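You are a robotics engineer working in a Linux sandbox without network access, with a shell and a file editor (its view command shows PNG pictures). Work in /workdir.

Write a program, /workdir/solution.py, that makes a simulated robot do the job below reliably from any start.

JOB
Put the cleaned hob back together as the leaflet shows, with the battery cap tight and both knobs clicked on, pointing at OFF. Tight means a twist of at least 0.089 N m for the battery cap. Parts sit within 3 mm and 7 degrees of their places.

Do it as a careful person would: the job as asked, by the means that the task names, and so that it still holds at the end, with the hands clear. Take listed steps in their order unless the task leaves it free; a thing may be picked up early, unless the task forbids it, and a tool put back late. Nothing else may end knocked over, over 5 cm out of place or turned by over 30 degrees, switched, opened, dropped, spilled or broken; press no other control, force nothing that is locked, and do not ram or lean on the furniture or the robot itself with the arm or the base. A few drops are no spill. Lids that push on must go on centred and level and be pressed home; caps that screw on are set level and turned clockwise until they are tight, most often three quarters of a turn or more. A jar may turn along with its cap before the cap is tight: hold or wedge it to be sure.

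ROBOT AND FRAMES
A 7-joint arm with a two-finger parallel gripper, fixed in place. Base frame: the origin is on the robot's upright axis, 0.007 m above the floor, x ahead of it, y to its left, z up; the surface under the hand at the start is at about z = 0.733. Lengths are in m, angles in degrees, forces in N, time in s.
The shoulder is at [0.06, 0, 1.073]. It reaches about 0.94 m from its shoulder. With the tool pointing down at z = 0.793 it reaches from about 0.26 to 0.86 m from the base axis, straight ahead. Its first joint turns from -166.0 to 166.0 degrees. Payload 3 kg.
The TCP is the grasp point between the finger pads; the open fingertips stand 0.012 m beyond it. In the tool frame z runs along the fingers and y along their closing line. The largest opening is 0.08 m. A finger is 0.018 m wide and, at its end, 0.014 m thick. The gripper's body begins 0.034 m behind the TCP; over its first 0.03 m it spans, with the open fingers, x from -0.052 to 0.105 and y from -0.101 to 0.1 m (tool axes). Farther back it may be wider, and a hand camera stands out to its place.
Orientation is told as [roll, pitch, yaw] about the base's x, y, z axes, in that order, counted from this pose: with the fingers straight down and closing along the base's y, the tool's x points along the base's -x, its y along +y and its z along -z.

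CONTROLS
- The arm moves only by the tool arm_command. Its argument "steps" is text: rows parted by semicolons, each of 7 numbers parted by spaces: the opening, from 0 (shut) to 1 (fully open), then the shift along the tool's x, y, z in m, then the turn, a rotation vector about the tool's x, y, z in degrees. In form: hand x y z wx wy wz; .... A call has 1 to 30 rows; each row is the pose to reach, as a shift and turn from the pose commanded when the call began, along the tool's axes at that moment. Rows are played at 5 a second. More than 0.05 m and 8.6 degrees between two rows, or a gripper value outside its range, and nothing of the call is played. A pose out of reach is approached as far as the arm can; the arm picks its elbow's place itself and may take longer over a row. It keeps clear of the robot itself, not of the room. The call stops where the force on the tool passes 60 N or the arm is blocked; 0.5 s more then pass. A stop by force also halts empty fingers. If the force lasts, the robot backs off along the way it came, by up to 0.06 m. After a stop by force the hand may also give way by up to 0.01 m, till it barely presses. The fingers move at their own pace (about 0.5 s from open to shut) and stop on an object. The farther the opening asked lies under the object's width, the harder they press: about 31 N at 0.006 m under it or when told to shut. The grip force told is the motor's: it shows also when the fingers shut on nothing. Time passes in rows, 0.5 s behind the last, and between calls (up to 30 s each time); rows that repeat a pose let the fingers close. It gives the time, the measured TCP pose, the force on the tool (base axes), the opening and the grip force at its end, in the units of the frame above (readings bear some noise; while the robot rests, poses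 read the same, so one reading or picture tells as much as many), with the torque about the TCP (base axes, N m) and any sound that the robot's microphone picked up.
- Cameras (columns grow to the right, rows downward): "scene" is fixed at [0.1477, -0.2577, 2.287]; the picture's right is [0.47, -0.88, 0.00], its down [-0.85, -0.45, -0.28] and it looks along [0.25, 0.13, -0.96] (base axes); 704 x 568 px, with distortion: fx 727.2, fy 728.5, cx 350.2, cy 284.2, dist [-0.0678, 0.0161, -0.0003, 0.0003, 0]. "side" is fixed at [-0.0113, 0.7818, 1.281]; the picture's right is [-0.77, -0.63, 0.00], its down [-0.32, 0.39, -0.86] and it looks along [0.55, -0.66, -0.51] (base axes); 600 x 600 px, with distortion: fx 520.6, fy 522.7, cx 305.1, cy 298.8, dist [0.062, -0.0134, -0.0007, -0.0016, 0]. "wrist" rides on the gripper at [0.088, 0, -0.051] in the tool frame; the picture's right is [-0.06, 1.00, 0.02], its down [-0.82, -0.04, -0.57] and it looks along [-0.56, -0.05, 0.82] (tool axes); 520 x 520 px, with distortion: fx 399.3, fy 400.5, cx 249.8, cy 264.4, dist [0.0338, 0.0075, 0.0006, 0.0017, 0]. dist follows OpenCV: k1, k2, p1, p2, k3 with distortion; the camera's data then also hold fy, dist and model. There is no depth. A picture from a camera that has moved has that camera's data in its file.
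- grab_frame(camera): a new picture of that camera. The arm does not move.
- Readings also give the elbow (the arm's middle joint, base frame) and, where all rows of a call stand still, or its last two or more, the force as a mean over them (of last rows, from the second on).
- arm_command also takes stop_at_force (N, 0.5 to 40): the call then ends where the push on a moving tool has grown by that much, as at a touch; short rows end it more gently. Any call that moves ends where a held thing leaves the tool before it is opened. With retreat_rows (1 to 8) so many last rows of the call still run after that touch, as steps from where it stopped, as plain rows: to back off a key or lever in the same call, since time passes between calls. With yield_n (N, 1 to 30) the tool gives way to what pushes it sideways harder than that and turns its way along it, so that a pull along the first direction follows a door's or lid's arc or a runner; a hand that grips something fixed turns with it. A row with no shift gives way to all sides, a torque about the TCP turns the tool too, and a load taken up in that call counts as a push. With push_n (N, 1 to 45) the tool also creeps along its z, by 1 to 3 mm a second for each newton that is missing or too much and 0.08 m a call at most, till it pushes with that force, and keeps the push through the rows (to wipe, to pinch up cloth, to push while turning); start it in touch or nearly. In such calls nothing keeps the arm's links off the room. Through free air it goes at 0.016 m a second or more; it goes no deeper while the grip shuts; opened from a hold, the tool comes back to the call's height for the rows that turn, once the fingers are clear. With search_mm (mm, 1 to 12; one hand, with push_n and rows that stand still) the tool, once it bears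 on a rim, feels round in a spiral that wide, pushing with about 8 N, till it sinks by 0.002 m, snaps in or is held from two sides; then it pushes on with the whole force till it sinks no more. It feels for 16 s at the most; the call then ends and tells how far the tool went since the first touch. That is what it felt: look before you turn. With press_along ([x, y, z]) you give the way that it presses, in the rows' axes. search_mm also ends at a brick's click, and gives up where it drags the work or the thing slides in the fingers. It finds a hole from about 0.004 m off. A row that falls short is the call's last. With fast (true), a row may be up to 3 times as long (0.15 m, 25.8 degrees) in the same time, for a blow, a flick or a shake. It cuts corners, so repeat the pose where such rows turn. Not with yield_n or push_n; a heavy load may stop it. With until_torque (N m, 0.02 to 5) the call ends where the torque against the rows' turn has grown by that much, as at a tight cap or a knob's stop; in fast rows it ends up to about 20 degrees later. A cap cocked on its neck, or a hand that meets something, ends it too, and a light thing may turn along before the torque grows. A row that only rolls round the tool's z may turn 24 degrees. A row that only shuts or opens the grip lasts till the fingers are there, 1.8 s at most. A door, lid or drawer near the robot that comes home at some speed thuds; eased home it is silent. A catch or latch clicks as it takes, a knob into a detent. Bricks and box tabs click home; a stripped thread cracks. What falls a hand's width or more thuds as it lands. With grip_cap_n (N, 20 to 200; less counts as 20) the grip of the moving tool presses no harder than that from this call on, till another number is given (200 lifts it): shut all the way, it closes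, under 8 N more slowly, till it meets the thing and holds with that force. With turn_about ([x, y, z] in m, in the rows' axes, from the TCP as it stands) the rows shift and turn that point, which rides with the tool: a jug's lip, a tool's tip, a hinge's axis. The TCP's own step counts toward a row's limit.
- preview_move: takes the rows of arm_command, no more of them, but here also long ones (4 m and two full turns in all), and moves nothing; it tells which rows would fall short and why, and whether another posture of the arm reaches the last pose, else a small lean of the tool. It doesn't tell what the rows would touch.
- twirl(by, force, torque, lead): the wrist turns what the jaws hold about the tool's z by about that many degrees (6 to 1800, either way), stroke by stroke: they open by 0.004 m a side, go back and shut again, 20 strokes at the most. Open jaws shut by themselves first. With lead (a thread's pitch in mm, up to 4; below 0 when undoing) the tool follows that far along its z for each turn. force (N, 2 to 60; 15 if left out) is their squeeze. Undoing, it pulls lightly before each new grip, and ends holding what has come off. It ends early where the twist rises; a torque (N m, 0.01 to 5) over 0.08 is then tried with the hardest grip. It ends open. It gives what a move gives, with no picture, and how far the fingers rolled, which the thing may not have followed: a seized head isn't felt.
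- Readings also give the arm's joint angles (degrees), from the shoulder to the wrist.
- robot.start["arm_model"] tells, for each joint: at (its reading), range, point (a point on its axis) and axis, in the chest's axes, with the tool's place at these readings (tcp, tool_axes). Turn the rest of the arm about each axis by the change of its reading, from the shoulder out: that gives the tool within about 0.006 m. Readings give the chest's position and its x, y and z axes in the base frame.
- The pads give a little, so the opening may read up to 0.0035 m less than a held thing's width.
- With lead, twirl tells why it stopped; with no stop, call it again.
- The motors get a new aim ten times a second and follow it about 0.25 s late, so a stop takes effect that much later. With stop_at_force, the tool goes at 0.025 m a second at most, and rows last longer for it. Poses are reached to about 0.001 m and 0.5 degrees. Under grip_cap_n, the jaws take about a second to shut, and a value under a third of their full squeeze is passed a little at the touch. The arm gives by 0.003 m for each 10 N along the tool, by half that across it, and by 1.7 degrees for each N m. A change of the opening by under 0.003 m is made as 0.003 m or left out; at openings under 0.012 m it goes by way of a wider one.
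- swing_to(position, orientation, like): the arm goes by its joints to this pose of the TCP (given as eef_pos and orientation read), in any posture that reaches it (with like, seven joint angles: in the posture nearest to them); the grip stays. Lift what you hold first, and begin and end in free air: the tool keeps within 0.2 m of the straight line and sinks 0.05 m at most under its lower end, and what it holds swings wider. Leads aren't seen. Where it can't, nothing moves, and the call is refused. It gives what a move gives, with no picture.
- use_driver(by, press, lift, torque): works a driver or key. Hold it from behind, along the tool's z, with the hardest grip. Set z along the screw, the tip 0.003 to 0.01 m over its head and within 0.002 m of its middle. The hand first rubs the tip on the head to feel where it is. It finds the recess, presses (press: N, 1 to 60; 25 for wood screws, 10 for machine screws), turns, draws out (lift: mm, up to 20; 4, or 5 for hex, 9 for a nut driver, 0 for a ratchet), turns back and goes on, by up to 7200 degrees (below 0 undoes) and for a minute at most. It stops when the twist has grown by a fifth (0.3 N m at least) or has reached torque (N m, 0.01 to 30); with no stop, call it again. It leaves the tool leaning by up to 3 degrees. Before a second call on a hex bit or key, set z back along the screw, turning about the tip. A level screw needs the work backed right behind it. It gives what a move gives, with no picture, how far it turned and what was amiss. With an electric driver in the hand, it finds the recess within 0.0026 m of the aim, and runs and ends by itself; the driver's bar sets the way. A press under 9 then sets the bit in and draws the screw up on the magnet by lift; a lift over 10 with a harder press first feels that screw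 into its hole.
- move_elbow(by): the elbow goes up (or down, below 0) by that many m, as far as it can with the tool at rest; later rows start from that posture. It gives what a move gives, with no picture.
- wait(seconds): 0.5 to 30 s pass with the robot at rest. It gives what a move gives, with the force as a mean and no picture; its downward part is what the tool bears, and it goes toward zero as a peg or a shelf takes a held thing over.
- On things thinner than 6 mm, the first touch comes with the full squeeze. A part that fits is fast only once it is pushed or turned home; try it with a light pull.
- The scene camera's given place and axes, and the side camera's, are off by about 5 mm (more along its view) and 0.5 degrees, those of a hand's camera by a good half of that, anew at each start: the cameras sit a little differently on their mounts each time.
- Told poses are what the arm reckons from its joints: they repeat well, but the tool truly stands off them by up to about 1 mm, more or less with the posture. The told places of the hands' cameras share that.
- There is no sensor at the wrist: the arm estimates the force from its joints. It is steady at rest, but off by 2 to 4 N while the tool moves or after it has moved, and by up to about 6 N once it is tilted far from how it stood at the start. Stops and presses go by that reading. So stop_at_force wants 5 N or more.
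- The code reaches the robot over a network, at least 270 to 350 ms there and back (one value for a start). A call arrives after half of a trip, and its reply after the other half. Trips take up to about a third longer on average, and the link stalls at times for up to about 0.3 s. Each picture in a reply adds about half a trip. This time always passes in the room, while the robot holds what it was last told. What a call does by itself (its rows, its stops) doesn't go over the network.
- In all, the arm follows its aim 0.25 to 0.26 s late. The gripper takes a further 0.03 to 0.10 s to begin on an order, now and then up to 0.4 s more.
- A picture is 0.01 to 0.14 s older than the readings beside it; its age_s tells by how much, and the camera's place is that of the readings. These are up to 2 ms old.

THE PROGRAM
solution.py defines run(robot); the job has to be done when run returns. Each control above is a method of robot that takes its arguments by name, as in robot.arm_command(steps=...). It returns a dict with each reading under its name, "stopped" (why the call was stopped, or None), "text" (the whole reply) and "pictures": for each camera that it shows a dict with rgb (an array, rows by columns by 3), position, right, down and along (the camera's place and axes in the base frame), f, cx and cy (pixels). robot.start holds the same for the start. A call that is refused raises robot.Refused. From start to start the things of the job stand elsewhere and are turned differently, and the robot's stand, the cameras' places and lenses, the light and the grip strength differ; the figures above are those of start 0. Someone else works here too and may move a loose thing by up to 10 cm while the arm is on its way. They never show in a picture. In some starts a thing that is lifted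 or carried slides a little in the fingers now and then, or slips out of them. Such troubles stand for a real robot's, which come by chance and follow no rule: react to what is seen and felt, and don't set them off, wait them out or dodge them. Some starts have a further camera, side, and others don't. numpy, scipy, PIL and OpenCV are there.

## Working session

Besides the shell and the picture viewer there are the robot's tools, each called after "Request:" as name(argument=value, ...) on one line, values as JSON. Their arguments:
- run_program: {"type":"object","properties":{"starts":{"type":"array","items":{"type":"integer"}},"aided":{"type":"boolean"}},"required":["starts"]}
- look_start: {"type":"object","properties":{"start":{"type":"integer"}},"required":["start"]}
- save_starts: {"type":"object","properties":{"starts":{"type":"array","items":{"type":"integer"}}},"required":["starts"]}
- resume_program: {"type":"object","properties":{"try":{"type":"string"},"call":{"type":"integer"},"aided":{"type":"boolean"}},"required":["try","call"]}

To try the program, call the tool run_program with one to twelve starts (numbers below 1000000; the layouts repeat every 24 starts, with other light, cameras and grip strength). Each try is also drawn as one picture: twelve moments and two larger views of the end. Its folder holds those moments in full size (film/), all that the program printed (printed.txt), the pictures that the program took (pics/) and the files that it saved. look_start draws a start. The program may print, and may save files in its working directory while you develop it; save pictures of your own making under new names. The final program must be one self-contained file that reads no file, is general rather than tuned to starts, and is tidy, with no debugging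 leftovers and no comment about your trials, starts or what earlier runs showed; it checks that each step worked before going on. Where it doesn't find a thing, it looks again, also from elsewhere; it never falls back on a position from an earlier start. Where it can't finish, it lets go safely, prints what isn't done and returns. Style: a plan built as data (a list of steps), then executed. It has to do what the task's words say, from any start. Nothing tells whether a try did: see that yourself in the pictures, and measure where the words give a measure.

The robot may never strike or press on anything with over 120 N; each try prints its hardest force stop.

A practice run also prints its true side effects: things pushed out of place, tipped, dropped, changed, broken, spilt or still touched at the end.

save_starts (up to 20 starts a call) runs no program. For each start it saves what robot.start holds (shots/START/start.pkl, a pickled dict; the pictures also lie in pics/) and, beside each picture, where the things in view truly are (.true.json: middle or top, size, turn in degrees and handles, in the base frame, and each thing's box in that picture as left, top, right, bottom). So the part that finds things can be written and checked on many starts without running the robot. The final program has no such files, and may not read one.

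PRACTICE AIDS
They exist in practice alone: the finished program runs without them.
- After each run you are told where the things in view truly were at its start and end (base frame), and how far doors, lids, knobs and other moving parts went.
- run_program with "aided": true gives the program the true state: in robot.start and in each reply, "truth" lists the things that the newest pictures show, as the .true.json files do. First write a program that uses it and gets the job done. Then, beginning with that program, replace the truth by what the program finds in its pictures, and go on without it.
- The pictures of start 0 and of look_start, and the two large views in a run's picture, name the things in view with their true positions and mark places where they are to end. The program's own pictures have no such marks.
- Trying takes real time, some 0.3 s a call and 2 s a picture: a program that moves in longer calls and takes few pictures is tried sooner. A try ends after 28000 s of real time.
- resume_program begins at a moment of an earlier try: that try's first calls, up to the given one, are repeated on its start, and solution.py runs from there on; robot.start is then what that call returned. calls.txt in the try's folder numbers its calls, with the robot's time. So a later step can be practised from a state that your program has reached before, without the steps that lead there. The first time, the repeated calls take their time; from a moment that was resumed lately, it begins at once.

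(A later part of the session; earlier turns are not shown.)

```bash
cd /workdir && wc -l src/*.py && cat src/job.py
```

```text
   163 src/arm.py
    25 src/arm0.py
    25 src/base0.py
   317 src/collect.py
    68 src/dbg.py
   142 src/find.py
   165 src/fit.py
   250 src/geo.py
    14 src/head.py
    15 src/hobmodel.py
   472 src/job.py
   183 src/parts.py
    18 src/res.py
   124 src/room.py
   259 src/scene.py
    16 src/x1.py
    39 src/x2.py
    22 src/x3.py
    19 src/x4.py
  2336 total
# ---------------------------------------------------------------- handling the parts

PITCHES = sorted(range(50, -31, -5), key=abs)
FALLEN = 50
HOVER = 0.09
TOUCH = 7
NUDGES = [(0, 0), (0, 0), (1.2, 0), (-1.2, 0), (0, 1.2), (0, -1.2), (2.2, 0), (-2.2, 0)]
TIGHT = 0.2
STROKE, TWIST_HOLD = 80, Hold(30, 5, spare=3.5)
HARDEST_PUSH = 48
PADS = Pose((0, 0, 0.008))

Way = collections.namedtuple("Way", "cost hold onset grasp place", defaults=[None] * 4)
NO_WAY = Way(1000)


class Grip:
    """A part in the fingers; held is its pose in the tool frame."""

    def __init__(self, part, hold, tool, scale):
        self.part, self.kind, self.hold, self.scale = part, part.kind, hold, scale
        self.entry = self.kind.entry * scale + 0.003
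        self.held = tool.inverse() @ part.pose
        self.upright = self.held.R[:, 2]
        self.held = self.swivelled(turn("x", self.kind.droop * np.sign(self.held.p[1])))

    def swivelled(self, by):
        return PADS @ Pose(R=by) @ PADS.inverse() @ self.held

    def holding(self, opening):
        return opening > 0.0008 and abs(opening / self.scale - self.hold.width) < self.hold.slop

    def hull(self):
        return self.held(self.kind.hull * self.scale)

    def follow(self, view):
        """Corrects held by a view; a slide or a tilt is believed only where it fits clearly better."""
        kind = self.kind
        if kind.droop:
            guesses = [(0, [4, 1, 4, 4, 6], 45)]
        else:
            guesses = [(0, [0.5, 0.7, 0.5], 0), (0.1, [4, 0.7, 4], 45), (0.2, [4, 0.7, 4, 0, 8], 45)]
        fits = [(doubt, best_fit([view], kind.layers, self.held, self.scale, *how)) for doubt, *how in guesses]
        _, found = max(fits, key=lambda pair: pair[1].support - pair[0])
        if found.support > 0.45:
            self.held = found.pose

    def tool_for(self, place):
        """The tool pose that has the part rest at a place, where its sag is taken up."""
        sag = Rotation.align_vectors(self.upright, self.held.R[:, 2])[0].as_matrix()
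        return place @ (self.swivelled(sag) if self.kind.droop else self.held).inverse()


class Fitter:
    """Carries out the steps of the plan."""

    def __init__(self, robot, kinds):
        self.arm = Arm(robot)
        self.scene = Scene(self.arm, kinds)
        self.grip = None
        self.stacks = collections.defaultdict(list)
        self.misses = []

    def go(self, *goals, **options):
        if not self.arm.move(*goals, **options):
            raise Setback(f"the arm stopped: {self.arm.reading['stopped'] or 'out of reach'}")

    def doubt(self, tool):
        """A cost for a tool pose like one with which the part in question has failed to get to its place."""
        return 30 * sum(np.trace(tool.R.T @ miss.R) > 2.8 and apart(tool.p, miss.p) < 0.03 for miss in self.misses)

    def choose(self, part, holds, places, best=NO_WAY):
        """The easiest way to take a part to one of the places: (extra cost, pose in the hob's frame)."""
        scene, kind, room = self.scene, part.kind, self.scene.room(part)
        for pitch, hold in itertools.product(PITCHES, holds):
            base = hold.cost + 0.6 * abs(pitch) + 100 * (abs(pitch) < hold.pitch)
            if base >= best.cost or not hold.fits(scene.scale) or pitch < -10 - part.pose.tilt:
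                continue
            taking, leaving = (skin(fingers(hold.gap(scene.scale, spare)), 0.003) for spare in (hold.spare, 3))
            arrivals = {}
            for yaw in hold.yaws:
                onset, grasp = hold.onset(scene.scale, yaw, pitch), hold.tool(scene.scale, yaw, pitch)
                tool = part.pose @ onset
                cost = base + room.cost(tool, taking) + self.doubt(tool)
                for (extra, place), turned in itertools.product(places, range(0, 360, kind.period or 15)):
                    if cost + extra < best.cost:
                        key, turned_place = (place, (yaw + turned) % 360), place @ level((0, 0, 0), turned)
                        if key not in arrivals:
                            arrival = scene.hob @ turned_place @ grasp
                            arrivals[key] = room.cost(arrival, leaving) + self.doubt(arrival)
                        if cost + extra + arrivals[key] < best.cost:
                            best = Way(cost + extra + arrivals[key], hold, onset, grasp, turned_place)
        return best

    def astride(self, room, hold, pose, yaw, pitch):
        """The tool pose that pinches a fallen part, as deep as the ground allows, and its cost."""
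        tips = skin(fingers(hold.gap(self.scene.scale)), 0.003)
        lowest_tip = Pose((-0.009 * np.clip(pitch / 40, -1, 1), 0, 0.012))
        tool = Pose(pose(hold.tips * self.scene.scale * UP) - 0.01 * UP, facing(yaw, pitch)) @ lowest_tip.inverse()
        tool = tool.shifted(np.clip(room.overlap(tool(tips), 0) + 0.001, 0, 0.008) * UP)
        return tool, room.cost(tool, tips) + hold.cost + self.doubt(tool)

    def choose_righting(self, part):
        """The easiest way to stand a fallen part up, or to turn it halfway there.

        It ends at the plate's edge, which the camera can dip past.
        """
        scene, kind, tilt, best = self.scene, part.kind, part.pose.tilt, NO_WAY
        room, hold = scene.room(part), kind.waist_hold
        tips = skin(fingers(hold.gap(scene.scale, 3)), 0.003)
        for pitch, by in itertools.product((50, 40, 30, 15, 0, -15), range(0, 360, 20 if tilt > 170 else 180)):
            yaw = heading(part.pose.R[:, 2]) + by
            tool, cost = self.astride(room, hold, part.pose, yaw, pitch)
            if cost >= best.cost or not hold.fits(scene.scale):
                continue
            grasp, toward_top = part.pose.inverse() @ tool, yaw if tilt > 170 else yaw - by
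            for (rank, lean), spare, turned in itertools.product(enumerate(kind.leans), SPARE_PLACES, range(0, 360, 15)):
                axes = turn("zyz", [-toward_top, lean - tilt, turned]) @ part.pose.R
                place = Pose(np.array(spare) * scene.scale, axes) @ Pose(-kind.middle * scene.scale)
                dip = 180 - (place @ grasp).tilt
                total = cost + 10 * rank + 0.6 * dip + 80 * (lean >= 90)
                if total >= best.cost or dip > 61 or lean > tilt - 20:
                    continue
                lowest = min(place(kind.edges * scene.scale)[:, 2].min(), (place @ grasp)(tips)[:, 2].min() - 0.0005)
                place = place.shifted(-lowest * UP)
                arrival = scene.hob @ place @ grasp
                total += room.cost(arrival, tips) + self.doubt(arrival)
                if total < best.cost:
                    best = Way(total, hold, grasp, grasp, place)
        return best

    def choose_snatch(self, part, spot):
        """The easiest way to take a fallen part anyhow, and to lay it at a spot so that it can be stood up there."""
        scene, kind, room = self.scene, part.kind, self.scene.room(part)
        edges, lie = (kind.edges - kind.middle) @ part.pose.R.T, heading(part.pose.R[:, 2])
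        laid = Pose(spot - edges[:, 2].min() * scene.scale * UP, part.pose.R) @ Pose(-kind.middle * scene.scale)
        pinches = []
        for by, pitch in itertools.product(range(0, 360, 15), (0, 15, 30, 40, 50)):
            width = 2 * np.abs(edges @ turn("z", lie + by)[:, 1]).max()
            hold = Hold(width, kind.height / 2, 4, slop=width, cost=abs(wrap(by, 180)) / 3 + 0.3 * pitch)
            if hold.fits(scene.scale):
                pinches.append((*self.astride(room, hold, part.pose, lie + by, pitch), hold))
        ways = [NO_WAY]
        for (tool, cost, hold), by in itertools.product(sorted(pinches, key=lambda pinch: pinch[1])[:4], range(0, 360, 15)):
            place, grasp = swung(laid, spot, by), part.pose.inverse() @ tool
            total = cost + room.cost(place @ grasp, PADS([[0, 0, 0]])) + self.astride(room, kind.waist_hold, place, lie + by, 50)[1] / 2
            ways.append(Way(total, hold, grasp, grasp, scene.hob.inverse() @ place))
        return min(ways, key=lambda way: way.cost)

    def pinch(self, part, way):
        """Looks closely at a part, lowers the fingers around it and shuts them."""
        arm, scene, kind, hold, onset = self.arm, self.scene, part.kind, way.hold, way.onset
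        if way is NO_WAY:
            scene.lose(part, part.pose.p)
            raise Setback(f"the hand can't get at the {kind.name}")
        askew = np.array([0, 0, 1.5, 2, 2, 0]) * (part.pose.tilt > 0.1)
        tool, views = part.pose @ onset, []
        self.misses.append(tool)
        tips = tool(np.vstack(fingers(FULL_GAP)))[:, 2].min()
        clear = (part.pose(kind.hull * scene.scale)[:, 2].max() - tips + 0.008) * UP

        def look_closely(spread, search=0):
            views.append(scene.look())
            if not scene.measure(part, views, spread + askew, search):
                scene.lose(part, part.pose.p)
                raise Setback(f"the {kind.name} is no longer where it was")
            return part.pose @ onset

        if not scene.approach(tool.shifted(HOVER * UP)):
            raise Setback(f"the hand didn't get over the {kind.name}")
        if apart(tool.p, look_closely([5, 5, 0, 0, 0, 4], search=20).p) > 0.006:
            raise Setback(f"the {kind.name} has shifted")
        scene.check_neighbours(part, views[0])
        arm.grip(hold.gap(scene.scale))
        self.go((part.pose @ onset).shifted(clear + 0.012 * UP), step=0.01, stop_at_force=TOUCH + 2)
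        tool = look_closely([2, 2, 0.7, 0, 0, 3])
        self.go(tool.shifted(clear), step=0.005)
        arm.move(tool, step=0.002, stop_at_force=TOUCH)
        if arm.pose.p[2] - tool.p[2] > 0.0015:
            raise Setback(f"the fingers met something beside the {kind.name}")
        grip = Grip(part, hold, arm.pose @ onset.inverse() @ way.grasp, scene.scale)
        if not grip.holding(arm.grip(0)):
            arm.grip(hold.gap(scene.scale))
            raise Setback(f"the fingers missed the {kind.name}")
        return grip

    def let_go(self, hold):
        arm, self.grip = self.arm, None
        arm.grip(max(hold.gap(self.scene.scale, 3), 0.014))
        over = arm.aim.shifted(HOVER * UP)
        arm.move(arm.aim.shifted(0.025 * UP), step=0.006)
        arm.move(over)

    def check_grip(self):
        """Looks at how the part lies in the fingers; gives the view of what lies around it."""
        grip, view = self.grip, self.scene.look()
        if not grip.holding(self.arm.opening):
            raise Setback(f"the {grip.kind.name} has slipped out of the fingers")
        grip.follow(self.scene.from_tool(view))
        return view.past([(grip.kind.solids, self.arm.pose @ grip.held)])

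    def bring_over(self, place):
        """Carries the part to over a place in the base frame."""
        arm, grip = self.arm, self.grip
        over = grip.tool_for(place).shifted((grip.entry + 0.035) * UP)
        self.go(*self.scene.room(grip.part).route(arm.aim, over, arm.opening, grip.hull()), step=0.03)

    def lower(self, place):
        """Lowers the part till it touches; tells whether it got to a place in the base frame."""
        arm, grip = self.arm, self.grip
        goal = grip.tool_for(place)
        sag = (goal @ grip.held).p - place.p
        self.go(goal.shifted([-sag[0], -sag[1], grip.entry]), step=0.01)
        step, touch = (0.002, TOUCH + 4) if grip.kind.droop else (0.001, TOUCH)
        arm.move(goal, step=step, stop_at_force=touch)
        if grip.kind.snug and arm.pose.p[2] - goal.p[2] > 0.004:
            arm.play([arm.aim] * 3, push_n=8, search_mm=3)
            arm.aim = arm.pose
        return arm.pose.p[2] - goal.p[2] < 0.0028 + grip.kind.sink * grip.scale / 2

    def fetch(self, part, way):
        """Takes a part and carries it to over the way's place."""
        place = self.scene.hob @ way.place
        self.grip = self.pinch(part, way)
        self.misses.append(place @ way.grasp)
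        self.arm.sounds.clear()
        self.go(self.arm.aim.shifted(0.02 * UP), step=0.007)
        self.bring_over(place)

    def carry(self, part, way):
        """Takes a part to the way's place and feels it into its seat."""
        arm, scene = self.arm, self.scene
        self.fetch(part, way)
        over = arm.aim
        for nudge in NUDGES:
            scene.track_hob([self.check_grip()])
            if self.lower((scene.hob @ way.place).shifted(turn("z", over.yaw) @ [*nudge, 0] / 1000)):
                return self.let_go(way.hold)
            self.go(arm.aim.at_height(over.p[2]), step=0.01)
        raise Setback(f"the {part.kind.name} doesn't go into its seat")

    def set_down(self, resting=False):
        """Sets the part down beneath the hand, if it is still held, and looks how it lies."""
        arm, grip = self.arm, self.grip
        if grip.holding(arm.opening) and not resting:
            arm.move(arm.aim.at_height(self.scene.table), step=0.002, stop_at_force=TOUCH)
        beneath = (arm.pose @ grip.held).p
        self.let_go(grip.hold)
        self.scene.lose(grip.part, beneath)

    def put_back(self):
        """Returns the held part to where it came from; tells whether it rests there."""
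        with contextlib.suppress(Setback):
            self.bring_over(self.grip.part.pose)
            self.check_grip()
            return self.lower(self.grip.part.pose)

    def recover(self):
        """After a setback: sets down what is still held, and frees the hand."""
        arm, grip = self.arm, self.grip
        if grip:
            held = grip.holding(arm.call("wait", seconds=1)["opening"])
            self.set_down(resting=held and not any(grip.hold.skew) and self.put_back())
        else:
            arm.grip(arm.opening + 0.008)
            arm.move(arm.aim.shifted(0.05 * UP), step=0.01)

    def make_room(self, part):
        """Moves a part to an open place, or else a loose neighbour of it; tells whether it could."""
        scene = self.scene
        spot, space = scene.clearing()
        for other in sorted(scene.parts, key=lambda other: apart(other.pose.p, part.pose.p)):
            kind, radius = other.kind, other.kind.radius * scene.scale
            if other.seat or radius > space or apart(other.pose.p, part.pose.p) > radius + 0.12:
                continue
            places = [(0, scene.hob.inverse() @ level(spot, yaw)) for yaw in range(0, kind.period or 1, 45)]
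            way = self.choose_snatch(other, spot) if other.pose.tilt > FALLEN else self.choose(other, kind.holds, places)
            if way is not NO_WAY:
                self.fetch(other, way)
                self.set_down()
                return True
        return False

    def inspect(self, part, place):
        """Looks at a part from two sides; tells whether it sits at a place in the hob's frame."""
        arm, scene, kind = self.arm, self.scene, part.kind
        arm.grip(FULL_GAP)
        views = [scene.look()]
        part.pose = scene.hob @ place
        turns = [twist(arm.aim) + by for by in (-75, 75) if abs(twist(arm.aim) + by - TWIST_MIDDLE) < 130]
        side = max((scene.station(part.pose.p, facing(azimuth(part.pose.p) + turned), 0.17 + kind.radius / 1000)
                    for turned in turns), key=slack)
        side = within_reach(side.at_height(max(side.p[2], scene.plate + 0.1)))
        arm.move(*scene.room().route(arm.aim, side, FULL_GAP))
        views.append(scene.look())
        scene.track_hob(views)
        part.pose = turned_to_mark(views, kind, part.pose, scene.scale) if kind is KNOB else part.pose
        if not scene.measure(part, views, [3, 3, 3, 4, 4, 4], search=20):
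            scene.lose(part, part.pose.p)
            return False
        part.pose = scene.settled(part.pose) if place.p[2] == 0 and kind.radius < 40 else part.pose
        return self.sits(part, place)

    def sits(self, part, place):
        kind, off = part.kind, (self.scene.hob @ place).inverse() @ part.pose
        seen = (kind.height - min(kind.height / 2, 10)) * self.scene.scale * UP
        shift = off(seen) - seen
        return (np.hypot(*shift[:2]) < 0.0023 and abs(shift[2]) < 0.002 and off.tilt < 4.5
                and abs(wrap(off.yaw, kind.period or 1)) < 7 - 40 / kind.radius)

    def survey(self, step, attempt):
        self.scene.survey(shift=wrap(7 * attempt, 30))
        return True

    def nearest(self, kind, seat, attempt):
        """The loose part that is nearest to a seat; it is looked for if none is known."""
        scene = self.scene
        if not scene.loose(kind):
            scene.search_seat(kind, seat)
        if not scene.loose(kind):
            scene.search_all(kind, shift=wrap(4 + 7 * attempt, 30))
        if not scene.loose(kind):
            raise Setback(f"the {kind.name} is not in sight")
        return min(scene.loose(kind), key=lambda part: apart(part.pose.p, seat.p))

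    def choose_seating(self, part, seat, beneath):
        """The easiest way to take a part to its seat, or to a spare place on the plate where it can be gripped anew."""
        scene, kind = self.scene, part.kind
        if part.pose.tilt > FALLEN:
            return self.choose_righting(part)
        astray = (beneath[-1].seat.p - seat.p) * [1, 1, 0] if kind.nests else 0
        places = [(0, seat.shifted(0.7 * astray + kind.sink * scene.scale * UP))]
        regrip = kind.radius < 40 and (part.pose.p[2] < scene.plate - 0.02 or part.pose.tilt > 10)
        spares = [(25, level(np.array(place) * scene.scale, yaw)) for place in SPARE_PLACES
                  for yaw in range(0, kind.period or 1, 45) if regrip]
        return self.choose(part, kind.makeshifts, spares, self.choose(part, kind.holds, places + spares))

    def seat(self, step, attempt):
        """Takes a loose part one move nearer to its seat; tells whether it sits there."""
        scene, kind = self.scene, step.kind
        seat = Pose(np.array([*step.at, step.height]) * scene.scale)
        part = self.nearest(kind, scene.hob @ seat, attempt)
        if not self.sits(part, seat):
            way = self.choose_seating(part, seat, self.stacks[step.at])
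            if way is NO_WAY and self.make_room(part):
                return False
            self.carry(part, way)
            if part.pose.tilt > FALLEN:
                scene.lose(part, (scene.hob @ way.place).p)
                return False
            if apart(way.place.p, seat.p) > 0.01:
                self.inspect(part, way.place)
                return False
            if not self.inspect(part, Pose(seat.p, way.place.R)):
                raise Setback(f"the {kind.name} doesn't sit right")
        found = scene.hob.inverse() @ part.pose
        part.seat = level(found.p, found.yaw).at_height(seat.p[2])
        self.stacks[step.at].append(part)
        self.misses.clear()
        return True

    def seated(self, step, attempt):
        """The part that the step before has seated; it is seated anew if it has been lost since."""
        if self.stacks[step.at][-1] not in self.scene.parts and not self.seat(PLAN[PLAN.index(step) - 1], attempt):
            raise Setback(f"the {step.kind.name} is off its seat")
        return self.stacks[step.at][-1], Pose(np.array([*step.at, step.height]) * self.scene.scale)

    def stroke(self, grip, start):
        """Turns the cap clockwise and goes back with open fingers; gives the twist that the cap bore."""
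        arm, axis = self.arm, grip.part.pose.p
        arm.grip(0)
        turning = [swung(start, axis, -by).shifted(-0.001 * UP) for by in np.linspace(0, STROKE, 27)]
        if not arm.play(turning, until_torque=1.5 * TIGHT):
            arm.play([swung(arm.aim, axis, -1.5)] * 2)
        if not grip.holding(arm.opening):
            raise Setback("the fingers have slid off the battery cap")
        held = arm.reading["moment"][2]
        arm.grip(grip.hold.gap(grip.scale))
        borne = held - arm.reading["moment"][2]
        self.go(start)
        return borne

    def tighten(self, step, attempt):
        """Turns the battery cap until it has borne a firm twist twice running."""
        part, home = self.seated(step, attempt)
        part.pose = level(part.pose.p)
        grasp = TWIST_HOLD.tool(self.scene.scale, azimuth(part.pose.p) + STROKE / 2, 25)
        grip = self.pinch(part, Way(0, TWIST_HOLD, grasp, grasp))
        twists = (self.stroke(grip, part.pose @ grasp) for _ in range(24))
        tight = any(min(pair) > TIGHT for pair in itertools.pairwise(twists))
        self.let_go(grip.hold)
        if not (self.inspect(part, home) and tight):
            raise Setback("the battery cap is not tight")
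        return True

    def clicked(self):
        """Whether the knob was last heard to snap on, rather than to pop off."""
        return [sound for sound in self.arm.sounds if sound in ("snap", "pop")][-1:] == ["snap"]

    def push(self, direction, done, farthest):
        """Pushes (-1) or pulls (1) a little harder call by call, giving way sideways, so the hob stays put."""
        arm = self.arm
        start, rest, push = arm.pose, arm.force, np.zeros(3)
        for _ in range(18):
            if done() or abs(push[2]) > HARDEST_PUSH or abs(arm.pose.p[2] - start.p[2]) > farthest:
                break
            arm.play([arm.aim.shifted([push[0] / 1e4, push[1] / 1e4, 0.0015 * direction])] * 2)
            push = arm.force - rest
        arm.move(arm.pose, step=0.003)

    def press(self, step, attempt):
        """Points a knob at OFF and pushes it until it clicks. One that sits fast but askew is pulled loose first."""
        arm, scene = self.arm, self.scene
        part, home = self.seated(step, attempt)
        part.pose = level(part.pose.p, part.pose.yaw)
        grip = self.pinch(part, self.choose(part, FIN_HOLDS, [(0, home)]))
        askew = wrap(part.pose.yaw - scene.hob.yaw)
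        if abs(askew) > (3 if self.clicked() else 1.5):
            aimed = Pose(arm.aim.p, turn("z", -askew) @ arm.aim.R)
            self.push(1, lambda: not self.clicked(), 0.003)
            if not self.clicked():
                arm.move(aimed.shifted(0.002 * UP), aimed, step=0.001, stop_at_force=TOUCH)
        self.push(-1, self.clicked, 0.008)
        self.let_go(grip.hold)
        if not (self.inspect(part, home) and self.clicked()):
            raise Setback("the knob has not clicked on pointing at OFF")
        return True


# ---------------------------------------------------------------- the plan

Step = collections.namedtuple("Step", "action kind at height", defaults=(None, None, 0))

PLAN = [
    Step("survey"),
    Step("seat", WIDE_BOWL, LEFT_BURNER, 0), Step("seat", NARROW_BOWL, RIGHT_BURNER, 0),
    Step("seat", LARGE_HEAD, LEFT_BURNER, 5.5), Step("seat", SMALL_HEAD, RIGHT_BURNER, 5.5),
    Step("seat", LARGE_RING, LEFT_BURNER, 20), Step("seat", SMALL_RING, RIGHT_BURNER, 20),
    Step("seat", LARGE_CAP, LEFT_BURNER, 25), Step("seat", SMALL_CAP, RIGHT_BURNER, 25),
    Step("seat", BATTERY, BATTERY_TUBE, -30),
    Step("seat", BATTERY_CAP, BATTERY_TUBE, 4.6), Step("tighten", BATTERY_CAP, BATTERY_TUBE, 1.7),
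    Step("seat", KNOB, LEFT_SPINDLE, 3.3), Step("press", KNOB, LEFT_SPINDLE, 2),
    Step("seat", KNOB, RIGHT_SPINDLE, 3.3), Step("press", KNOB, RIGHT_SPINDLE, 2),
    Step("seat", SUPPORT, LEFT_BURNER, 0), Step("seat", SUPPORT, RIGHT_BURNER, 0),
]
ATTEMPTS = 12


def carry_out(fitter, step):
    """Tries a step until it has worked; tells whether it has."""
    for attempt in range(ATTEMPTS):
        try:
            if fitter.scene.hob_lost:
                fitter.scene.locate_hob()
            if getattr(fitter, step.action)(step, attempt):
                return True
        except Setback as setback:
            print(f"Setback: {setback}.")
            with contextlib.suppress(Setback):
                fitter.recover()
    return False


def run(robot):
    fitter = Fitter(robot, [step.kind for step in PLAN if step.action == "seat"])
    undone = list(itertools.dropwhile(lambda step: carry_out(fitter, step), PLAN))
    with contextlib.suppress(Setback):
        fitter.scene.rise()
    if undone:
        print("Not done:", ", ".join(f"{step.action} the {step.kind.name}" for step in undone if step.kind))
    else:
        print("The hob is back together.")
```

```bash
cd /workdir && cat src/scene.py src/find.py src/room.py
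```

```text
# ---------------------------------------------------------------- what the robot knows

FREE_HEIGHT = 1.11
HOB_LOOKS = ((0, 25, 0.28), (-80, 12, 0.25), (0, -12, 0.24), (85, 12, 0.25), (170, 20, 0.25))
WITH_MOUNT = [15, 15, 15, 0, 0, 3, 4, 4, 4, 6, 0.5, 0.5, 0.5]


@dataclasses.dataclass(eq=False)
class Part:
    kind: Kind
    pose: Pose
    seat: Pose = None       # its place in the hob's frame, once it is there


class Scene:
    """Looks with the wrist camera, and keeps where the hob, the parts and all else are."""

    def __init__(self, arm, kinds):
        self.arm, self.wanted = arm, collections.Counter(kinds)
        self.mount, self.parts, self.last_seen = Pose(), [], {}
        self.hob, self.hob_lost = None, False
        self.camera = arm.pose.inverse() @ self.look().told

    def look(self):
        view = View(self.arm.call("grab_frame", camera="wrist")["pictures"]["wrist"], self.mount)
        return view.behind(*map(self.arm.pose, fingers(self.arm.opening)))

    def from_tool(self, view):
        """The view with its camera told in the tool frame."""
        view = copy.copy(view)
        view.pose = self.camera @ self.mount
        return view

    def station(self, point, axes, distance=0.0):
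        """The tool pose that has the camera look at a point from a distance."""
        return Pose(point - axes @ self.camera([0, 0, distance]), axes)

    def near_stations(self, shift):
        return [self.station(around(a, 0.36, 1.22), facing(a, 24)) for a in np.linspace(-50, 85, 6) + shift]

    def far_stations(self, shift):
        return [self.station(around(a, 0.77, 1.22), facing(a + 180, 38))
                for a in azimuth(self.hob.p) + np.linspace(-60, 60, 13) + shift]

    def rise(self):
        """Takes the hand up into free air, upright and at an easy distance."""
        arm, here = self.arm, self.arm.aim
        if here.p[2] < FREE_HEIGHT - 0.005:
            radius = apart(here.p, SHOULDER)
            free = Pose(around(azimuth(here.p), np.clip(radius, 0.33, 0.62), FREE_HEIGHT), facing(unfold(here)[5]))
            if not arm.move(*[here.at_height(max(here.p[2], 1.0))] * (radius > 0.62), free) and arm.aim.p[2] < 1.0:
                raise Setback("the hand doesn't get clear")

    def tour(self, stations):
        """Pictures from tool poses that lie high over everything."""
        self.arm.gap = FULL_GAP
        self.rise()
        views = []
        for station in stations:
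            self.arm.swing(station)
            views.append(self.look())
        return views

    def locate_hob(self, shift=0):
        """Finds the hob and calibrates the camera on it; gives the views from afar."""
        views = self.tour(self.near_stations(shift))
        rough = find_hob(views) or (self.hob and (self.hob, self.scale))
        if not rough:
            raise Setback("the hob is not in sight")
        close, middle = [], rough[0].p
        self.arm.swing(Pose(middle, facing(azimuth(middle))).at_height(FREE_HEIGHT))
        for turned, pitch, distance in HOB_LOOKS:
            self.arm.move(within_reach(self.station(middle, facing(azimuth(middle) + turned, pitch), distance)))
            close.append(self.look())
        found = fit(close, [self.bare_marks()], *rough, WITH_MOUNT, search=25, mount=self.mount)
        found = fit(close + views, [self.bare_marks()], found.pose, found.scale, WITH_MOUNT, mount=found.mount)
        if found.support < 0.7:
            raise Setback("the hob can't be made out")
        self.hob, self.scale, self.mount, self.hob_lost = found.pose, found.scale, found.mount, False
        self.plate, self.table = (self.hob.p[2] + z * self.scale for z in BODY.z[::-1])
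        self.white = usual_colour(close, self.hob, self.scale, box(range(-200, 201, 50), (-130, -70, 0, 90), (0,)))
        return views

    def survey(self, shift):
        """Finds the hob, the parts and what else stands about."""
        views = self.locate_hob(shift) + self.tour(self.far_stations(shift))
        self.add_upright(views, *TABLE_AREA, self.table)
        self.map_the_rest(self.around_hob(views))
        self.berths = [(a.pose.p + b.pose.p) / 2 for a, b in itertools.combinations_with_replacement(self.parts, 2)]

    def around_hob(self, views):
        return [view.behind(self.hob(box(*BODY.corners.T) * self.scale)) for view in views]

    def map_the_rest(self, views):
        points = raised_points(views, self.table)
        for part in self.parts:
            points = points[squared(points[:, :2] - part.pose.p[:2]) > ((part.kind.radius + 15) * self.scale) ** 2]
        points = np.vstack([points, leaflet_points(points, self.table)])
        self.heights = np.full(Room.grid.shape, self.table, np.float32)
        np.maximum.at(self.heights, Room.grid.index(points), points[:, 2])
        self.heights = cv2.morphologyEx(self.heights, cv2.MORPH_CLOSE, np.ones((7, 7)))

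    def others(self, without=None):
        return [(part.kind, self.hob @ part.seat if part.seat else part.pose)
                for part in self.parts if part is not without]

    def room(self, without=None):
        heights = self.heights.copy()
        Room.stamp(heights, HOB_SOLIDS, self.hob, self.scale, 265)
        for kind, pose in self.others(without):
            Room.stamp(heights, kind.solids, pose, self.scale, kind.radius)
        return Room(heights)

    def clearing(self):
        """An open place within easy reach, where or between where parts have lain, and its radius."""
        bare = ndimage.distance_transform_edt(self.room().widened[0] < self.table + 0.001) * Room.grid.cell
        return max(((spot, min(bare[Room.grid.index(spot)], 0.16)) for spot in self.berths),
                   key=lambda pair: pair[1] - 3 * (apart(pair[0], SHOULDER) - 0.58) ** 2)

    def screened(self, views, without=None, hob_solids=HOB_SOLIDS):
        """The views, told what stands in them."""
        screens = [(hob_solids, self.hob)] + [(kind.solids, pose) for kind, pose in self.others(without)]
        return [view.past(screens) for view in views]

    def missing(self):
        return self.wanted - collections.Counter(part.kind for part in self.parts)

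    def loose(self, kind):
        return [part for part in self.parts if part.kind is kind and not part.seat]

    def add_upright(self, views, low, high, floor):
        """Takes note of the missing parts that the views show standing at this height."""
        views = self.around_hob(views) if floor < self.plate else views
        finder = Finder(views, low, high, floor, self.scale, self.white)
        found = [(result, kind) for kind in self.missing() for result in finder.find(kind)]
        for result, kind in sorted(found, key=lambda pair: -pair[0].support):
            if self.missing()[kind] and all(apart(part.pose.p, result.pose.p) > 0.015 for part in self.parts):
                self.parts.append(Part(kind, result.pose))

    def find_fallen(self, views, kind, near):
        """The pose of a part that lies anyhow near a point, if the views show one."""
        taken = [part.pose.p for part in self.parts if part.kind is kind or not part.seat]
        heights = np.arange(self.table, self.plate + 0.06, 0.004)
        room = self.room()

        def rests(pose):
            points = pose(kind.edges * self.scale)
            over_plate = (np.abs(self.hob.inverse()(points)[:, :2]) < BODY.corners[1, :2] * self.scale - 0.004).all()
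            floor = self.plate if over_plate else self.table
            return points[:, 2].min() > floor - 0.003 and room.overlap(points, 4) > -0.0035

        centre = np.r_[near[:2], self.plate]
        found = views and find_askew(views, kind, centre, heights, self.scale, self.white, taken, rests)
        return found.pose if found and found.support > 0.6 else None

    def look_around(self, point):
        """Pictures of a spot from four sides, as near as the arm gets."""
        room, point = self.room(), np.r_[point[:2], self.plate - 0.02]
        stations = [self.station(point, facing(azimuth(point) + turned, pitch), distance) for distance in (0.28, 0.38)
                    for pitch in (12, 25, 52) for turned in range(-90, 181, 30)]
        stations = [tool for tool in stations if room.cost(tool, np.vstack(fingers(FULL_GAP))) < 3]
        eyes = np.array([(tool @ self.camera).p for tool in stations]).reshape(-1, 3) - point
        wanted = circle(0.11, 0.26, 4) @ turn("z", -azimuth(point))
        chosen = {stations[squared(eyes - eye).argmin()] for eye in wanted if stations}
        views = []
        for station in sorted(chosen, key=twist):
            if views:
                self.arm.move(*room.route(self.arm.aim, station, FULL_GAP))
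            else:
                self.approach(station)
            views.append(self.look())
        return views

    def approach(self, goal):
        """Takes the empty hand through free air to a pose; tells whether it arrived."""
        self.arm.gap = FULL_GAP
        self.rise()
        self.arm.swing(Pose(around(azimuth(goal.p), np.clip(apart(goal.p, SHOULDER), 0.45, 0.62), FREE_HEIGHT), goal.R))
        return self.arm.move(*self.room().route(self.arm.aim, goal, FULL_GAP))

    def search_near(self, kind, point):
        """Looks for a missing part around a point; tells whether it was found."""
        views, count = self.look_around(point), self.missing()[kind]
        for centre in [point, *(point + circle(0.15, 0, 6 * (kind.radius < 40)))]:
            pose = self.find_fallen(views, kind, centre)
            if pose and apart(pose.p, point) > 0.06:
                pose = self.find_fallen(self.look_around(pose.p), kind, pose.p)
            if pose:
                self.parts.append(Part(kind, self.settled(pose)))
                break
        for floor in (self.table, self.plate):
            self.add_upright(views, point - 0.2, point + 0.2, floor)
        return self.missing()[kind] < count

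    def search_seat(self, kind, seat):
        """Looks whether a missing part has dropped into its seat."""
        views = self.screened(self.look_around(seat.p))
        pose = turned_to_mark(views, kind, seat, self.scale)
        found = best_fit(views, kind.layers, pose, self.scale, [2, 2, 2, 3, 3, 3], 6)
        if found.support > 0.65 and found.pose.p[2] > seat.p[2] - 0.0025:
            self.parts.append(Part(kind, found.pose))

    def search_all(self, kind, shift):
        """Looks for a missing part all over the table, first where it was last seen."""
        views = self.tour(self.near_stations(shift) + self.far_stations(shift)[::-1])
        self.add_upright(views, *TABLE_AREA, self.table)
        patches = self.hob(box(np.arange(-0.72, 0.73, 0.12), np.arange(-0.12, 0.49, 0.12), (0,)))
        for patch in sorted(patches, key=lambda patch: apart(patch, self.last_seen.get(kind, self.hob.p))):
            near = showing(views, patch)[:4]
            if not self.missing()[kind]:
                return
            pose = len(near) > 1 and self.find_fallen(near, kind, patch)
            if pose and self.search_near(kind, pose(kind.middle * self.scale)):
                return

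    def lose(self, part, near):
        self.parts.remove(part)
        self.last_seen[part.kind] = near
        self.search_near(part.kind, near)

    def settled(self, pose):
        """The pose made level, if it stands on the table or the plate."""
        for floor in (self.table, self.plate):
            if pose.tilt < 5 and abs(pose.p[2] - floor) < 0.0025:
                return level([*pose.p[:2], floor], pose.yaw)
        return pose

    def measure(self, part, views, spread, search=0):
        """Corrects a part's pose by the views; tells whether it is there."""
        spread = [*spread[:5], spread[5] * bool(part.kind.period or part.pose.tilt > 10)]
        best = best_fit(self.screened(views, part), part.kind.layers, part.pose, self.scale, spread, search)
        there = best.support > 0.45 and best.latest > 0.35
        if there:
            part.pose = best.pose
        return there

    def check_neighbours(self, part, view):
        """Looks anew for a loose part near this one that isn't where the view should show it."""
        for other in self.parts:
            near = apart(other.pose.p, part.pose.p) < (200 + other.kind.radius) * self.scale
            if near and other is not part and not other.seat:
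                found = best_fit(self.screened([view], other), other.kind.plain_layers, other.pose, self.scale, [2, 2])
                if found.points > 40 and found.support < 0.3:
                    self.lose(other, other.pose.p)
                    raise Setback(f"the {other.kind.name} has been moved")

    def bare_marks(self):
        return [mark for mark in HOB_MARKS
                if all(apart(mark.at * self.scale, part.seat.p) > 0.005 for part in self.parts if part.seat)]

    def track_hob(self, views):
        """Follows the hob, which stands loose."""
        views = self.screened(views, hob_solids=[])
        found = fit(views, [self.bare_marks()], self.hob.at_height(self.plate), self.scale, [1.5, 1.5, 0.7, 0, 0, 0.3])
        if found.points > 30 and found.support > 0.5 + 8 / found.points:
            self.hob = found.pose
        elif found.points > 120 and found.support < 0.35:
            self.hob_lost = True
            raise Setback("the hob has moved")
# ---------------------------------------------------------------- finding the parts

def usual_colour(views, pose, scale, points, solids=()):
    """The median colour of a shape's points, where they are in sight."""
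    seen = []
    for view in views:
        pixels = view.project(pose(points * scale))
        shown = view.shows(pixels) & ~hidden(solids, pose.inverse()(view.pose.p) / scale, points, far=0.998)
        seen.extend(view.colours(pixels)[shown])
    return np.median(seen, axis=0) + 6 if len(seen) > 2 else None


def showing(views, point):
    """The views that show a point, nearest first."""
    return sorted((view for view in views if view.shows(view.project(point))),
                  key=lambda view: np.linalg.norm(view.pose.p - point))


def turned_to_mark(views, kind, pose, scale):
    """The pose turned about the part's axis till its mark, if it has one, lies where the views show it."""
    if not kind.mark:
        return pose
    points, sign = kind.mark
    turns = turn("z", np.arange(0, 360, 3))
    places = pose(np.einsum("aij,nj->ani", turns, points) * scale)
    score = np.zeros(len(turns))
    for view in views:
        if pose.inverse()(view.pose.p)[2] > kind.height * scale:
            pixels = view.project(places)
            blue = np.log(view.colours(pixels)[..., 2] + 10)
            score += sign * ((blue - np.median(blue)) * view.shows(pixels)).mean(1)
    return pose @ Pose(R=turns[score.argmax()])


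def paint_errors(views, kind, pose, scale, white, ground):
    """Tells for each of a part's colours how far from it the views are."""
    for paint, points in kind.paints:
        colour = usual_colour(views, pose, scale, points, kind.solids)
        if colour is None or ground is None:
            yield 1.0
            continue
        # Where it is overexposed, a colour loses the light's cast.
        red, green, blue = np.log(colour / [white, white if colour.max() < 250 else np.ones(3)]).T
        tones = np.c_[red - green, blue - green, np.full(2, np.log(colour[1] / ground[1]))]
        yield np.abs(tones - np.clip(tones, *PAINTS[paint])).sum(1).min()


class Finder:
    """Finds parts that stand upright on a level patch, in a set of views."""

    def __init__(self, views, low, high, floor, scale, white):
        self.views, self.floor, self.scale, self.white = views, floor, scale, white
        self.grid = Grid(low, high, 1.5 * scale)
        self.fields = {}

    def field(self, height):
        """The edges that the views agree on at a height in mm over the floor."""
        if height not in self.fields:
            total, count = np.zeros(self.grid.shape, np.complex64), np.full(self.grid.shape, 0.5, np.float32)
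            for view in self.views:
                window, image, shown = self.grid.picture(view, self.floor + height * self.scale)
                total[window] += grain(image) * shown
                count[window] += shown
            self.fields[height] = total / count
        return self.fields[height]

    def match(self, height, points, normals, blur):
        """How well the edges follow an outline, for each place of its middle."""
        half = int(np.abs(points[:, :2]).max() / 1.5) + 6
        kernel = np.zeros((2 * half + 1,) * 2, np.complex64)
        columns, rows = np.rint(points[:, :2] / 1.5).astype(int).T + half
        np.add.at(kernel, (rows, columns), (normals[:, :2] @ [1, 1j]) ** 2 / len(points))
        return sum(cv2.filter2D(part(self.field(height)), -1, cv2.GaussianBlur(part(kernel), (0, 0), blur))
                   for part in (np.real, np.imag))

    def candidates(self, kind):
        best, yaws = np.zeros((2, *self.grid.shape), np.float32)
        for radius, z in kind.rims:
            best += self.match(z, circle(radius, 0, 200), circle(1, 0, 200), 0.5)
        if not kind.rims:
            points, normals = outline(kind.solids, 1e4 * UP + 1)
            frame = points[:, 2] < kind.middle[2] + 2
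            for yaw in range(0, kind.period, 3):
                score = self.match(23, points[frame] @ turn("z", -yaw), normals[frame] @ turn("z", -yaw), 1.5)
                yaws[score > best], best = yaw, np.maximum(score, best)
        return [level([*self.grid.xy[cell], self.floor], yaws[cell])
                for cell in zip(*peaks(best, 0.04, 15, 20 if kind.paints else 5))]

    def find(self, kind):
        """The fits of all parts of this kind, best first; colours that are off count against their support."""
        found = []
        for pose in self.candidates(kind):
            views = showing(self.views, pose.p)[:4]
            pose = turned_to_mark(views, kind, pose, self.scale)
            ground = usual_colour(views, pose, self.scale, circle(kind.radius + 12, 0), kind.solids)
            doubt = 2 * sum(paint_errors(views, kind, pose, self.scale, self.white, ground)) + 0.15 * (len(views) < 2)
            if doubt < 0.35:
                result = best_fit(views, kind.layers, pose, self.scale, [2, 2, 0, 0, 0, 5 * bool(kind.period)], 6)
                if result.support - doubt > 0.55:
                    found.append(result._replace(support=result.support - doubt))
        found.sort(key=lambda result: -result.support)
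        return [a for k, a in enumerate(found) if all(apart(a.pose.p, b.pose.p) > 0.02 for b in found[:k])]


def askew_candidates(views, kind, centre, heights, scale):
    """Poses in any attitude, near a point, whose outline follows the views' edges; best first."""
    half = (kind.radius + 90) * scale
    grid = Grid(centre - half, centre + half * 0.999, half / 72)
    cells = np.dstack([grid.xy, np.zeros(grid.shape)])
    spectra = fft.fft2(np.array([[grain(view.colours(pixels)) * view.shows(pixels) for view in views
                                  for pixels in [view.project(cells + z * UP)]] for z in heights], np.complex64))
    spectra *= np.exp(-(4 * np.hypot(*np.meshgrid(*map(fft.fftfreq, grid.shape)))) ** 2)
    found = []
    for axes in kind.attitudes():
        pose = Pose(centre, axes) @ Pose(-kind.middle * scale)
        kernels = np.zeros(spectra.shape[1:], np.complex64)
        for view, kernel in zip(views, kernels):
            _, pixels, normals = traced(view, kind.plain_layers, pose, scale)
            points, beside = (view.on_level(pixels + k * normals[:, ::-1] * [1, -1], centre[2]) for k in (0, 1))
            np.add.at(kernel, grid.index(points), -(unit(beside - points) @ [1, 1j, 0]) ** 2 / max(len(points), 1))
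        score = fft.fftshift(fft.ifft2(np.einsum("zvij,vij->zij", spectra, fft.fft2(kernels).conj())).real, (1, 2))
        for row, column in zip(*peaks(score.max(0), 0, 11, 4)):
            middle = [*grid.xy[row, column], heights[score[:, row, column].argmax()]]
            found.append((score[:, row, column].max(), pose.shifted(middle - centre)))
    return [pose for _, pose in sorted(found, key=lambda pair: -pair[0])]


def find_askew(views, kind, centre, heights, scale, white, taken, rests):
    """The best fit of a part that rests anyhow near a point, but not at one of the taken places."""
    def coloured(pose):
        return next(paint_errors(views, kind, pose, scale, white, 0.8 * white), 0) < 0.04

    likely = (pose for pose in askew_candidates(views, kind, centre, heights, scale)
              if all(np.linalg.norm(pose.p - place) > 0.02 for place in taken) and coloured(pose))
    results = []
    for pose in itertools.islice(likely, 9):
        pose = best_fit(views, kind.plain_layers, pose, scale, [4, 4, 4, 10, 10, 10]).pose
        twins = [best_fit(views, kind.layers, turned_to_mark(views, kind, twin, scale), scale, [3, 3, 3, 6, 6, 6])
                 for twin in (pose, kind.flipped(pose, scale)) if coloured(twin)]
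        twins = [twin for twin in twins if rests(twin.pose)]
        results += sorted(twins, key=lambda twin: twin.points * (twin.support - 0.5 - twin.pose.tilt / 4000))[-1:]
    return max(results, key=lambda result: result.support, default=None)
# ---------------------------------------------------------------- keeping clear

TABLE_AREA = (-0.2, -0.95), (1.15, 1.0)
MARGIN_COSTS = {0: 1000, 2: 40, 4: 20, 8: 8, 14: 3}
HAND_SKIN = skin(HAND, 0.008)
FOREARM_SKIN = skin([box((-0.15, 0.04), (-0.11, 0.11), (-0.06, -0.06))], 0.012)


def raised_points(views, floor):
    """Points on whatever stands over the floor: where the views agree on a pattern at one height."""
    grid = Grid(*TABLE_AREA, 0.0025)
    best, sharp, heights = np.zeros((3, *grid.shape), np.float32)
    for z in floor + np.arange(0, 0.3, 0.004):
        total = np.zeros((*grid.shape, 3), np.float32)
        own, count = np.zeros((2, *grid.shape), np.float32)
        for view in views:
            window, image, shown = grid.picture(view, z)
            logs = np.log(image + 12)
            pattern = logs - cv2.blur(logs, (5, 5))
            shown = cv2.erode(shown.astype(np.uint8), np.ones((7, 7)))
            pattern *= (shown / np.sqrt(cv2.blur(squared(pattern), (7, 7)) + 0.06 ** 2))[..., None]
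            total[window] += pattern
            own[window] += squared(pattern)
            count[window] += shown
        agreement = (squared(total) - own) / (np.maximum(count * (count - 1), 6) + 1)
        wide = cv2.blur(agreement, (7, 7))
        better = wide > best
        best[better], sharp[better], heights[better] = wide[better], cv2.blur(agreement, (3, 3))[better], z
    keep = (best > 0.35) & (sharp > 0.55) & (heights > floor + 0.02)
    keep &= ndimage.uniform_filter(keep.astype(float), 25) > 0.09
    return np.c_[grid.xy[keep], heights[keep]]


def leaflet_points(points, floor):
    """The board that leans back from the robot, made whole, since its blank margins show no pattern."""
    points = points[squared(points[:, :2] - SHOULDER[:2]) < 0.96 ** 2]
    if len(points) < 300:
        return points
    a, b, c = np.random.default_rng(0).choice(points, (3, 4000))
    normals = unit(np.cross(b - a, c - a))
    leaning = (np.abs(np.abs(normals[:, 2]) - 0.5) < 0.2) & ((a * normals)[:, :2].sum(1) * normals[:, 2] < 0)
    on = points[max((np.abs((points - p) @ n) < 0.005 for p, n in zip(a[leaning], normals[leaning])),
                    key=np.count_nonzero, default=[])]
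    if len(on) < 300:
        return points
    for _ in range(3):
        middle = on.mean(0)
        normal = np.linalg.svd(on - middle, full_matrices=False)[2][2]
        along = unit(np.cross(UP, normal))
        on = on[np.argsort(on @ along)]
        stretch = np.cumsum(np.diff(on @ along, prepend=-9) > 0.012)
        on = on[stretch == np.bincount(stretch).argmax()]
    rise = np.cross(normal, along)
    left, right = (on[[0, -1]] - middle) @ along
    board = box(np.arange(left - 0.006, right + 0.006, 0.0014), np.arange(0, 0.3, 0.002) + floor - middle[2], (0,))
    return middle + board @ np.array([along, rise / rise[2], normal])


class Room:
    """The heights of all that stands on the table, for keeping the arm clear of it."""

    grid = Grid(*TABLE_AREA, 0.002)

    def __init__(self, heights):
        self.widened = {}
        for margin in MARGIN_COSTS:
            disc = cv2.getStructuringElement(cv2.MORPH_ELLIPSE, (margin + 1,) * 2)
            self.widened[margin] = cv2.dilate(heights, disc)

    @classmethod
    def stamp(cls, heights, solids, pose, scale, radius):
        """Raises the heights to the tops of the solids."""
        rows, columns = cls.grid.index(pose.p + np.array([[-1], [1]]) * (radius * scale + 0.004))
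        window = np.s_[rows[0]:rows[1], columns[0]:columns[1]]
        xy = cls.grid.xy[window].reshape(-1, 2)
        feet = level(pose.p, pose.yaw).inverse()(np.c_[xy, np.full(len(xy), pose.p[2])]) / scale
        for solid in solids:
            under = hidden([solid], 1e5 * UP, feet).reshape(heights[window].shape)
            heights[window] = np.maximum(heights[window], under * (pose.p[2] + solid.z[1] * scale))

    def overlap(self, points, margin):
        """How far the points would have to rise to pass all things at a margin in mm."""
        return (self.widened[margin][self.grid.index(points)] - points[:, 2]).max()

    @staticmethod
    def body(tool):
        end = wrist(tool)
        dip = max(heading([apart(end, SHOULDER), SHOULDER[2] - end[2]]), 0)
        return np.vstack([tool(HAND_SKIN), Pose(end, turn("yz", [dip, azimuth(end)]))(FOREARM_SKIN)])

    def cost(self, tool, finger_skin):
        """How awkward a tool pose is: 1000 or more where it can't be taken."""
        off_middle = abs(twist(tool) - TWIST_MIDDLE)
        if slack(tool) < 0 or off_middle > TWIST_RANGE:
            return 1000
        tips, body = tool(finger_skin), self.body(tool)
        cost = off_middle / 100 + 60 * max(1 - slack(tool) / 0.015, 0) ** 2 + 150 * cramped(tool)
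        for margin, weight in MARGIN_COSTS.items():
            cost += weight * sum([self.overlap(tips, margin) > 0, self.overlap(body, margin) > -margin / 1000])
        return cost

    def route(self, start, goal, gap, load=None):
        """Poses that lead up, over and down to the goal. A load (points in the tool frame) is kept over bare ground."""
        carried = np.vstack(fingers(gap) + ([] if load is None else [load]))
        ends = np.array([[azimuth(t.p), apart(t.p, SHOULDER), t.p[2], *unfold(t)[3:]] for t in (start, goal)])
        detours = [np.minimum(ends, [np.inf, limit, *[np.inf] * 4]) for limit in (1.0, 0.72, 0.62, 0.5)]
        if load is not None:
            for radius, first, last in itertools.product(np.arange(0.3, 0.73, 0.06), (0, 0.3), (0.5, 0.8, 1)):
                detours.append(ends[0] + np.outer([first, last], ends[1] - ends[0]))
                detours[-1][:, 1] = radius
        routes = []
        for detour in detours:
            stops = [ends[0], *detour, ends[1]]
            way = [row for a, b in zip(stops, stops[1:]) for row in np.linspace(
                a, b, int(np.ceil((np.abs(b - a) / [2.5, 0.02, 1, 5, 5, 6]).max())) + 1)[1:]]
            poses = [start] + [fold(np.r_[around(*row[:3]), row[3:]]) for row in way]
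            height = 0.015 + max(t.p[2] + self.overlap(np.vstack([t(carried), self.body(t)]), 14) for t in poses)
            poses = [t.at_height(max(height, t.p[2])) for t in poses]
            short = min(slack(start), slack(goal), 0.01) - min(map(slack, poses))
            cost = height + 100 * max(short, 0) + 0.001 * len(poses) + 0.01 * sum(map(cramped, poses))
            if load is not None:
                cost += 0.005 * sum(np.ptp(self.widened[4][self.grid.index(t(load))]) > 0.008 for t in poses)
            routes.append((cost, poses + [goal]))
        return min(routes, key=lambda route: route[0])[1]
```

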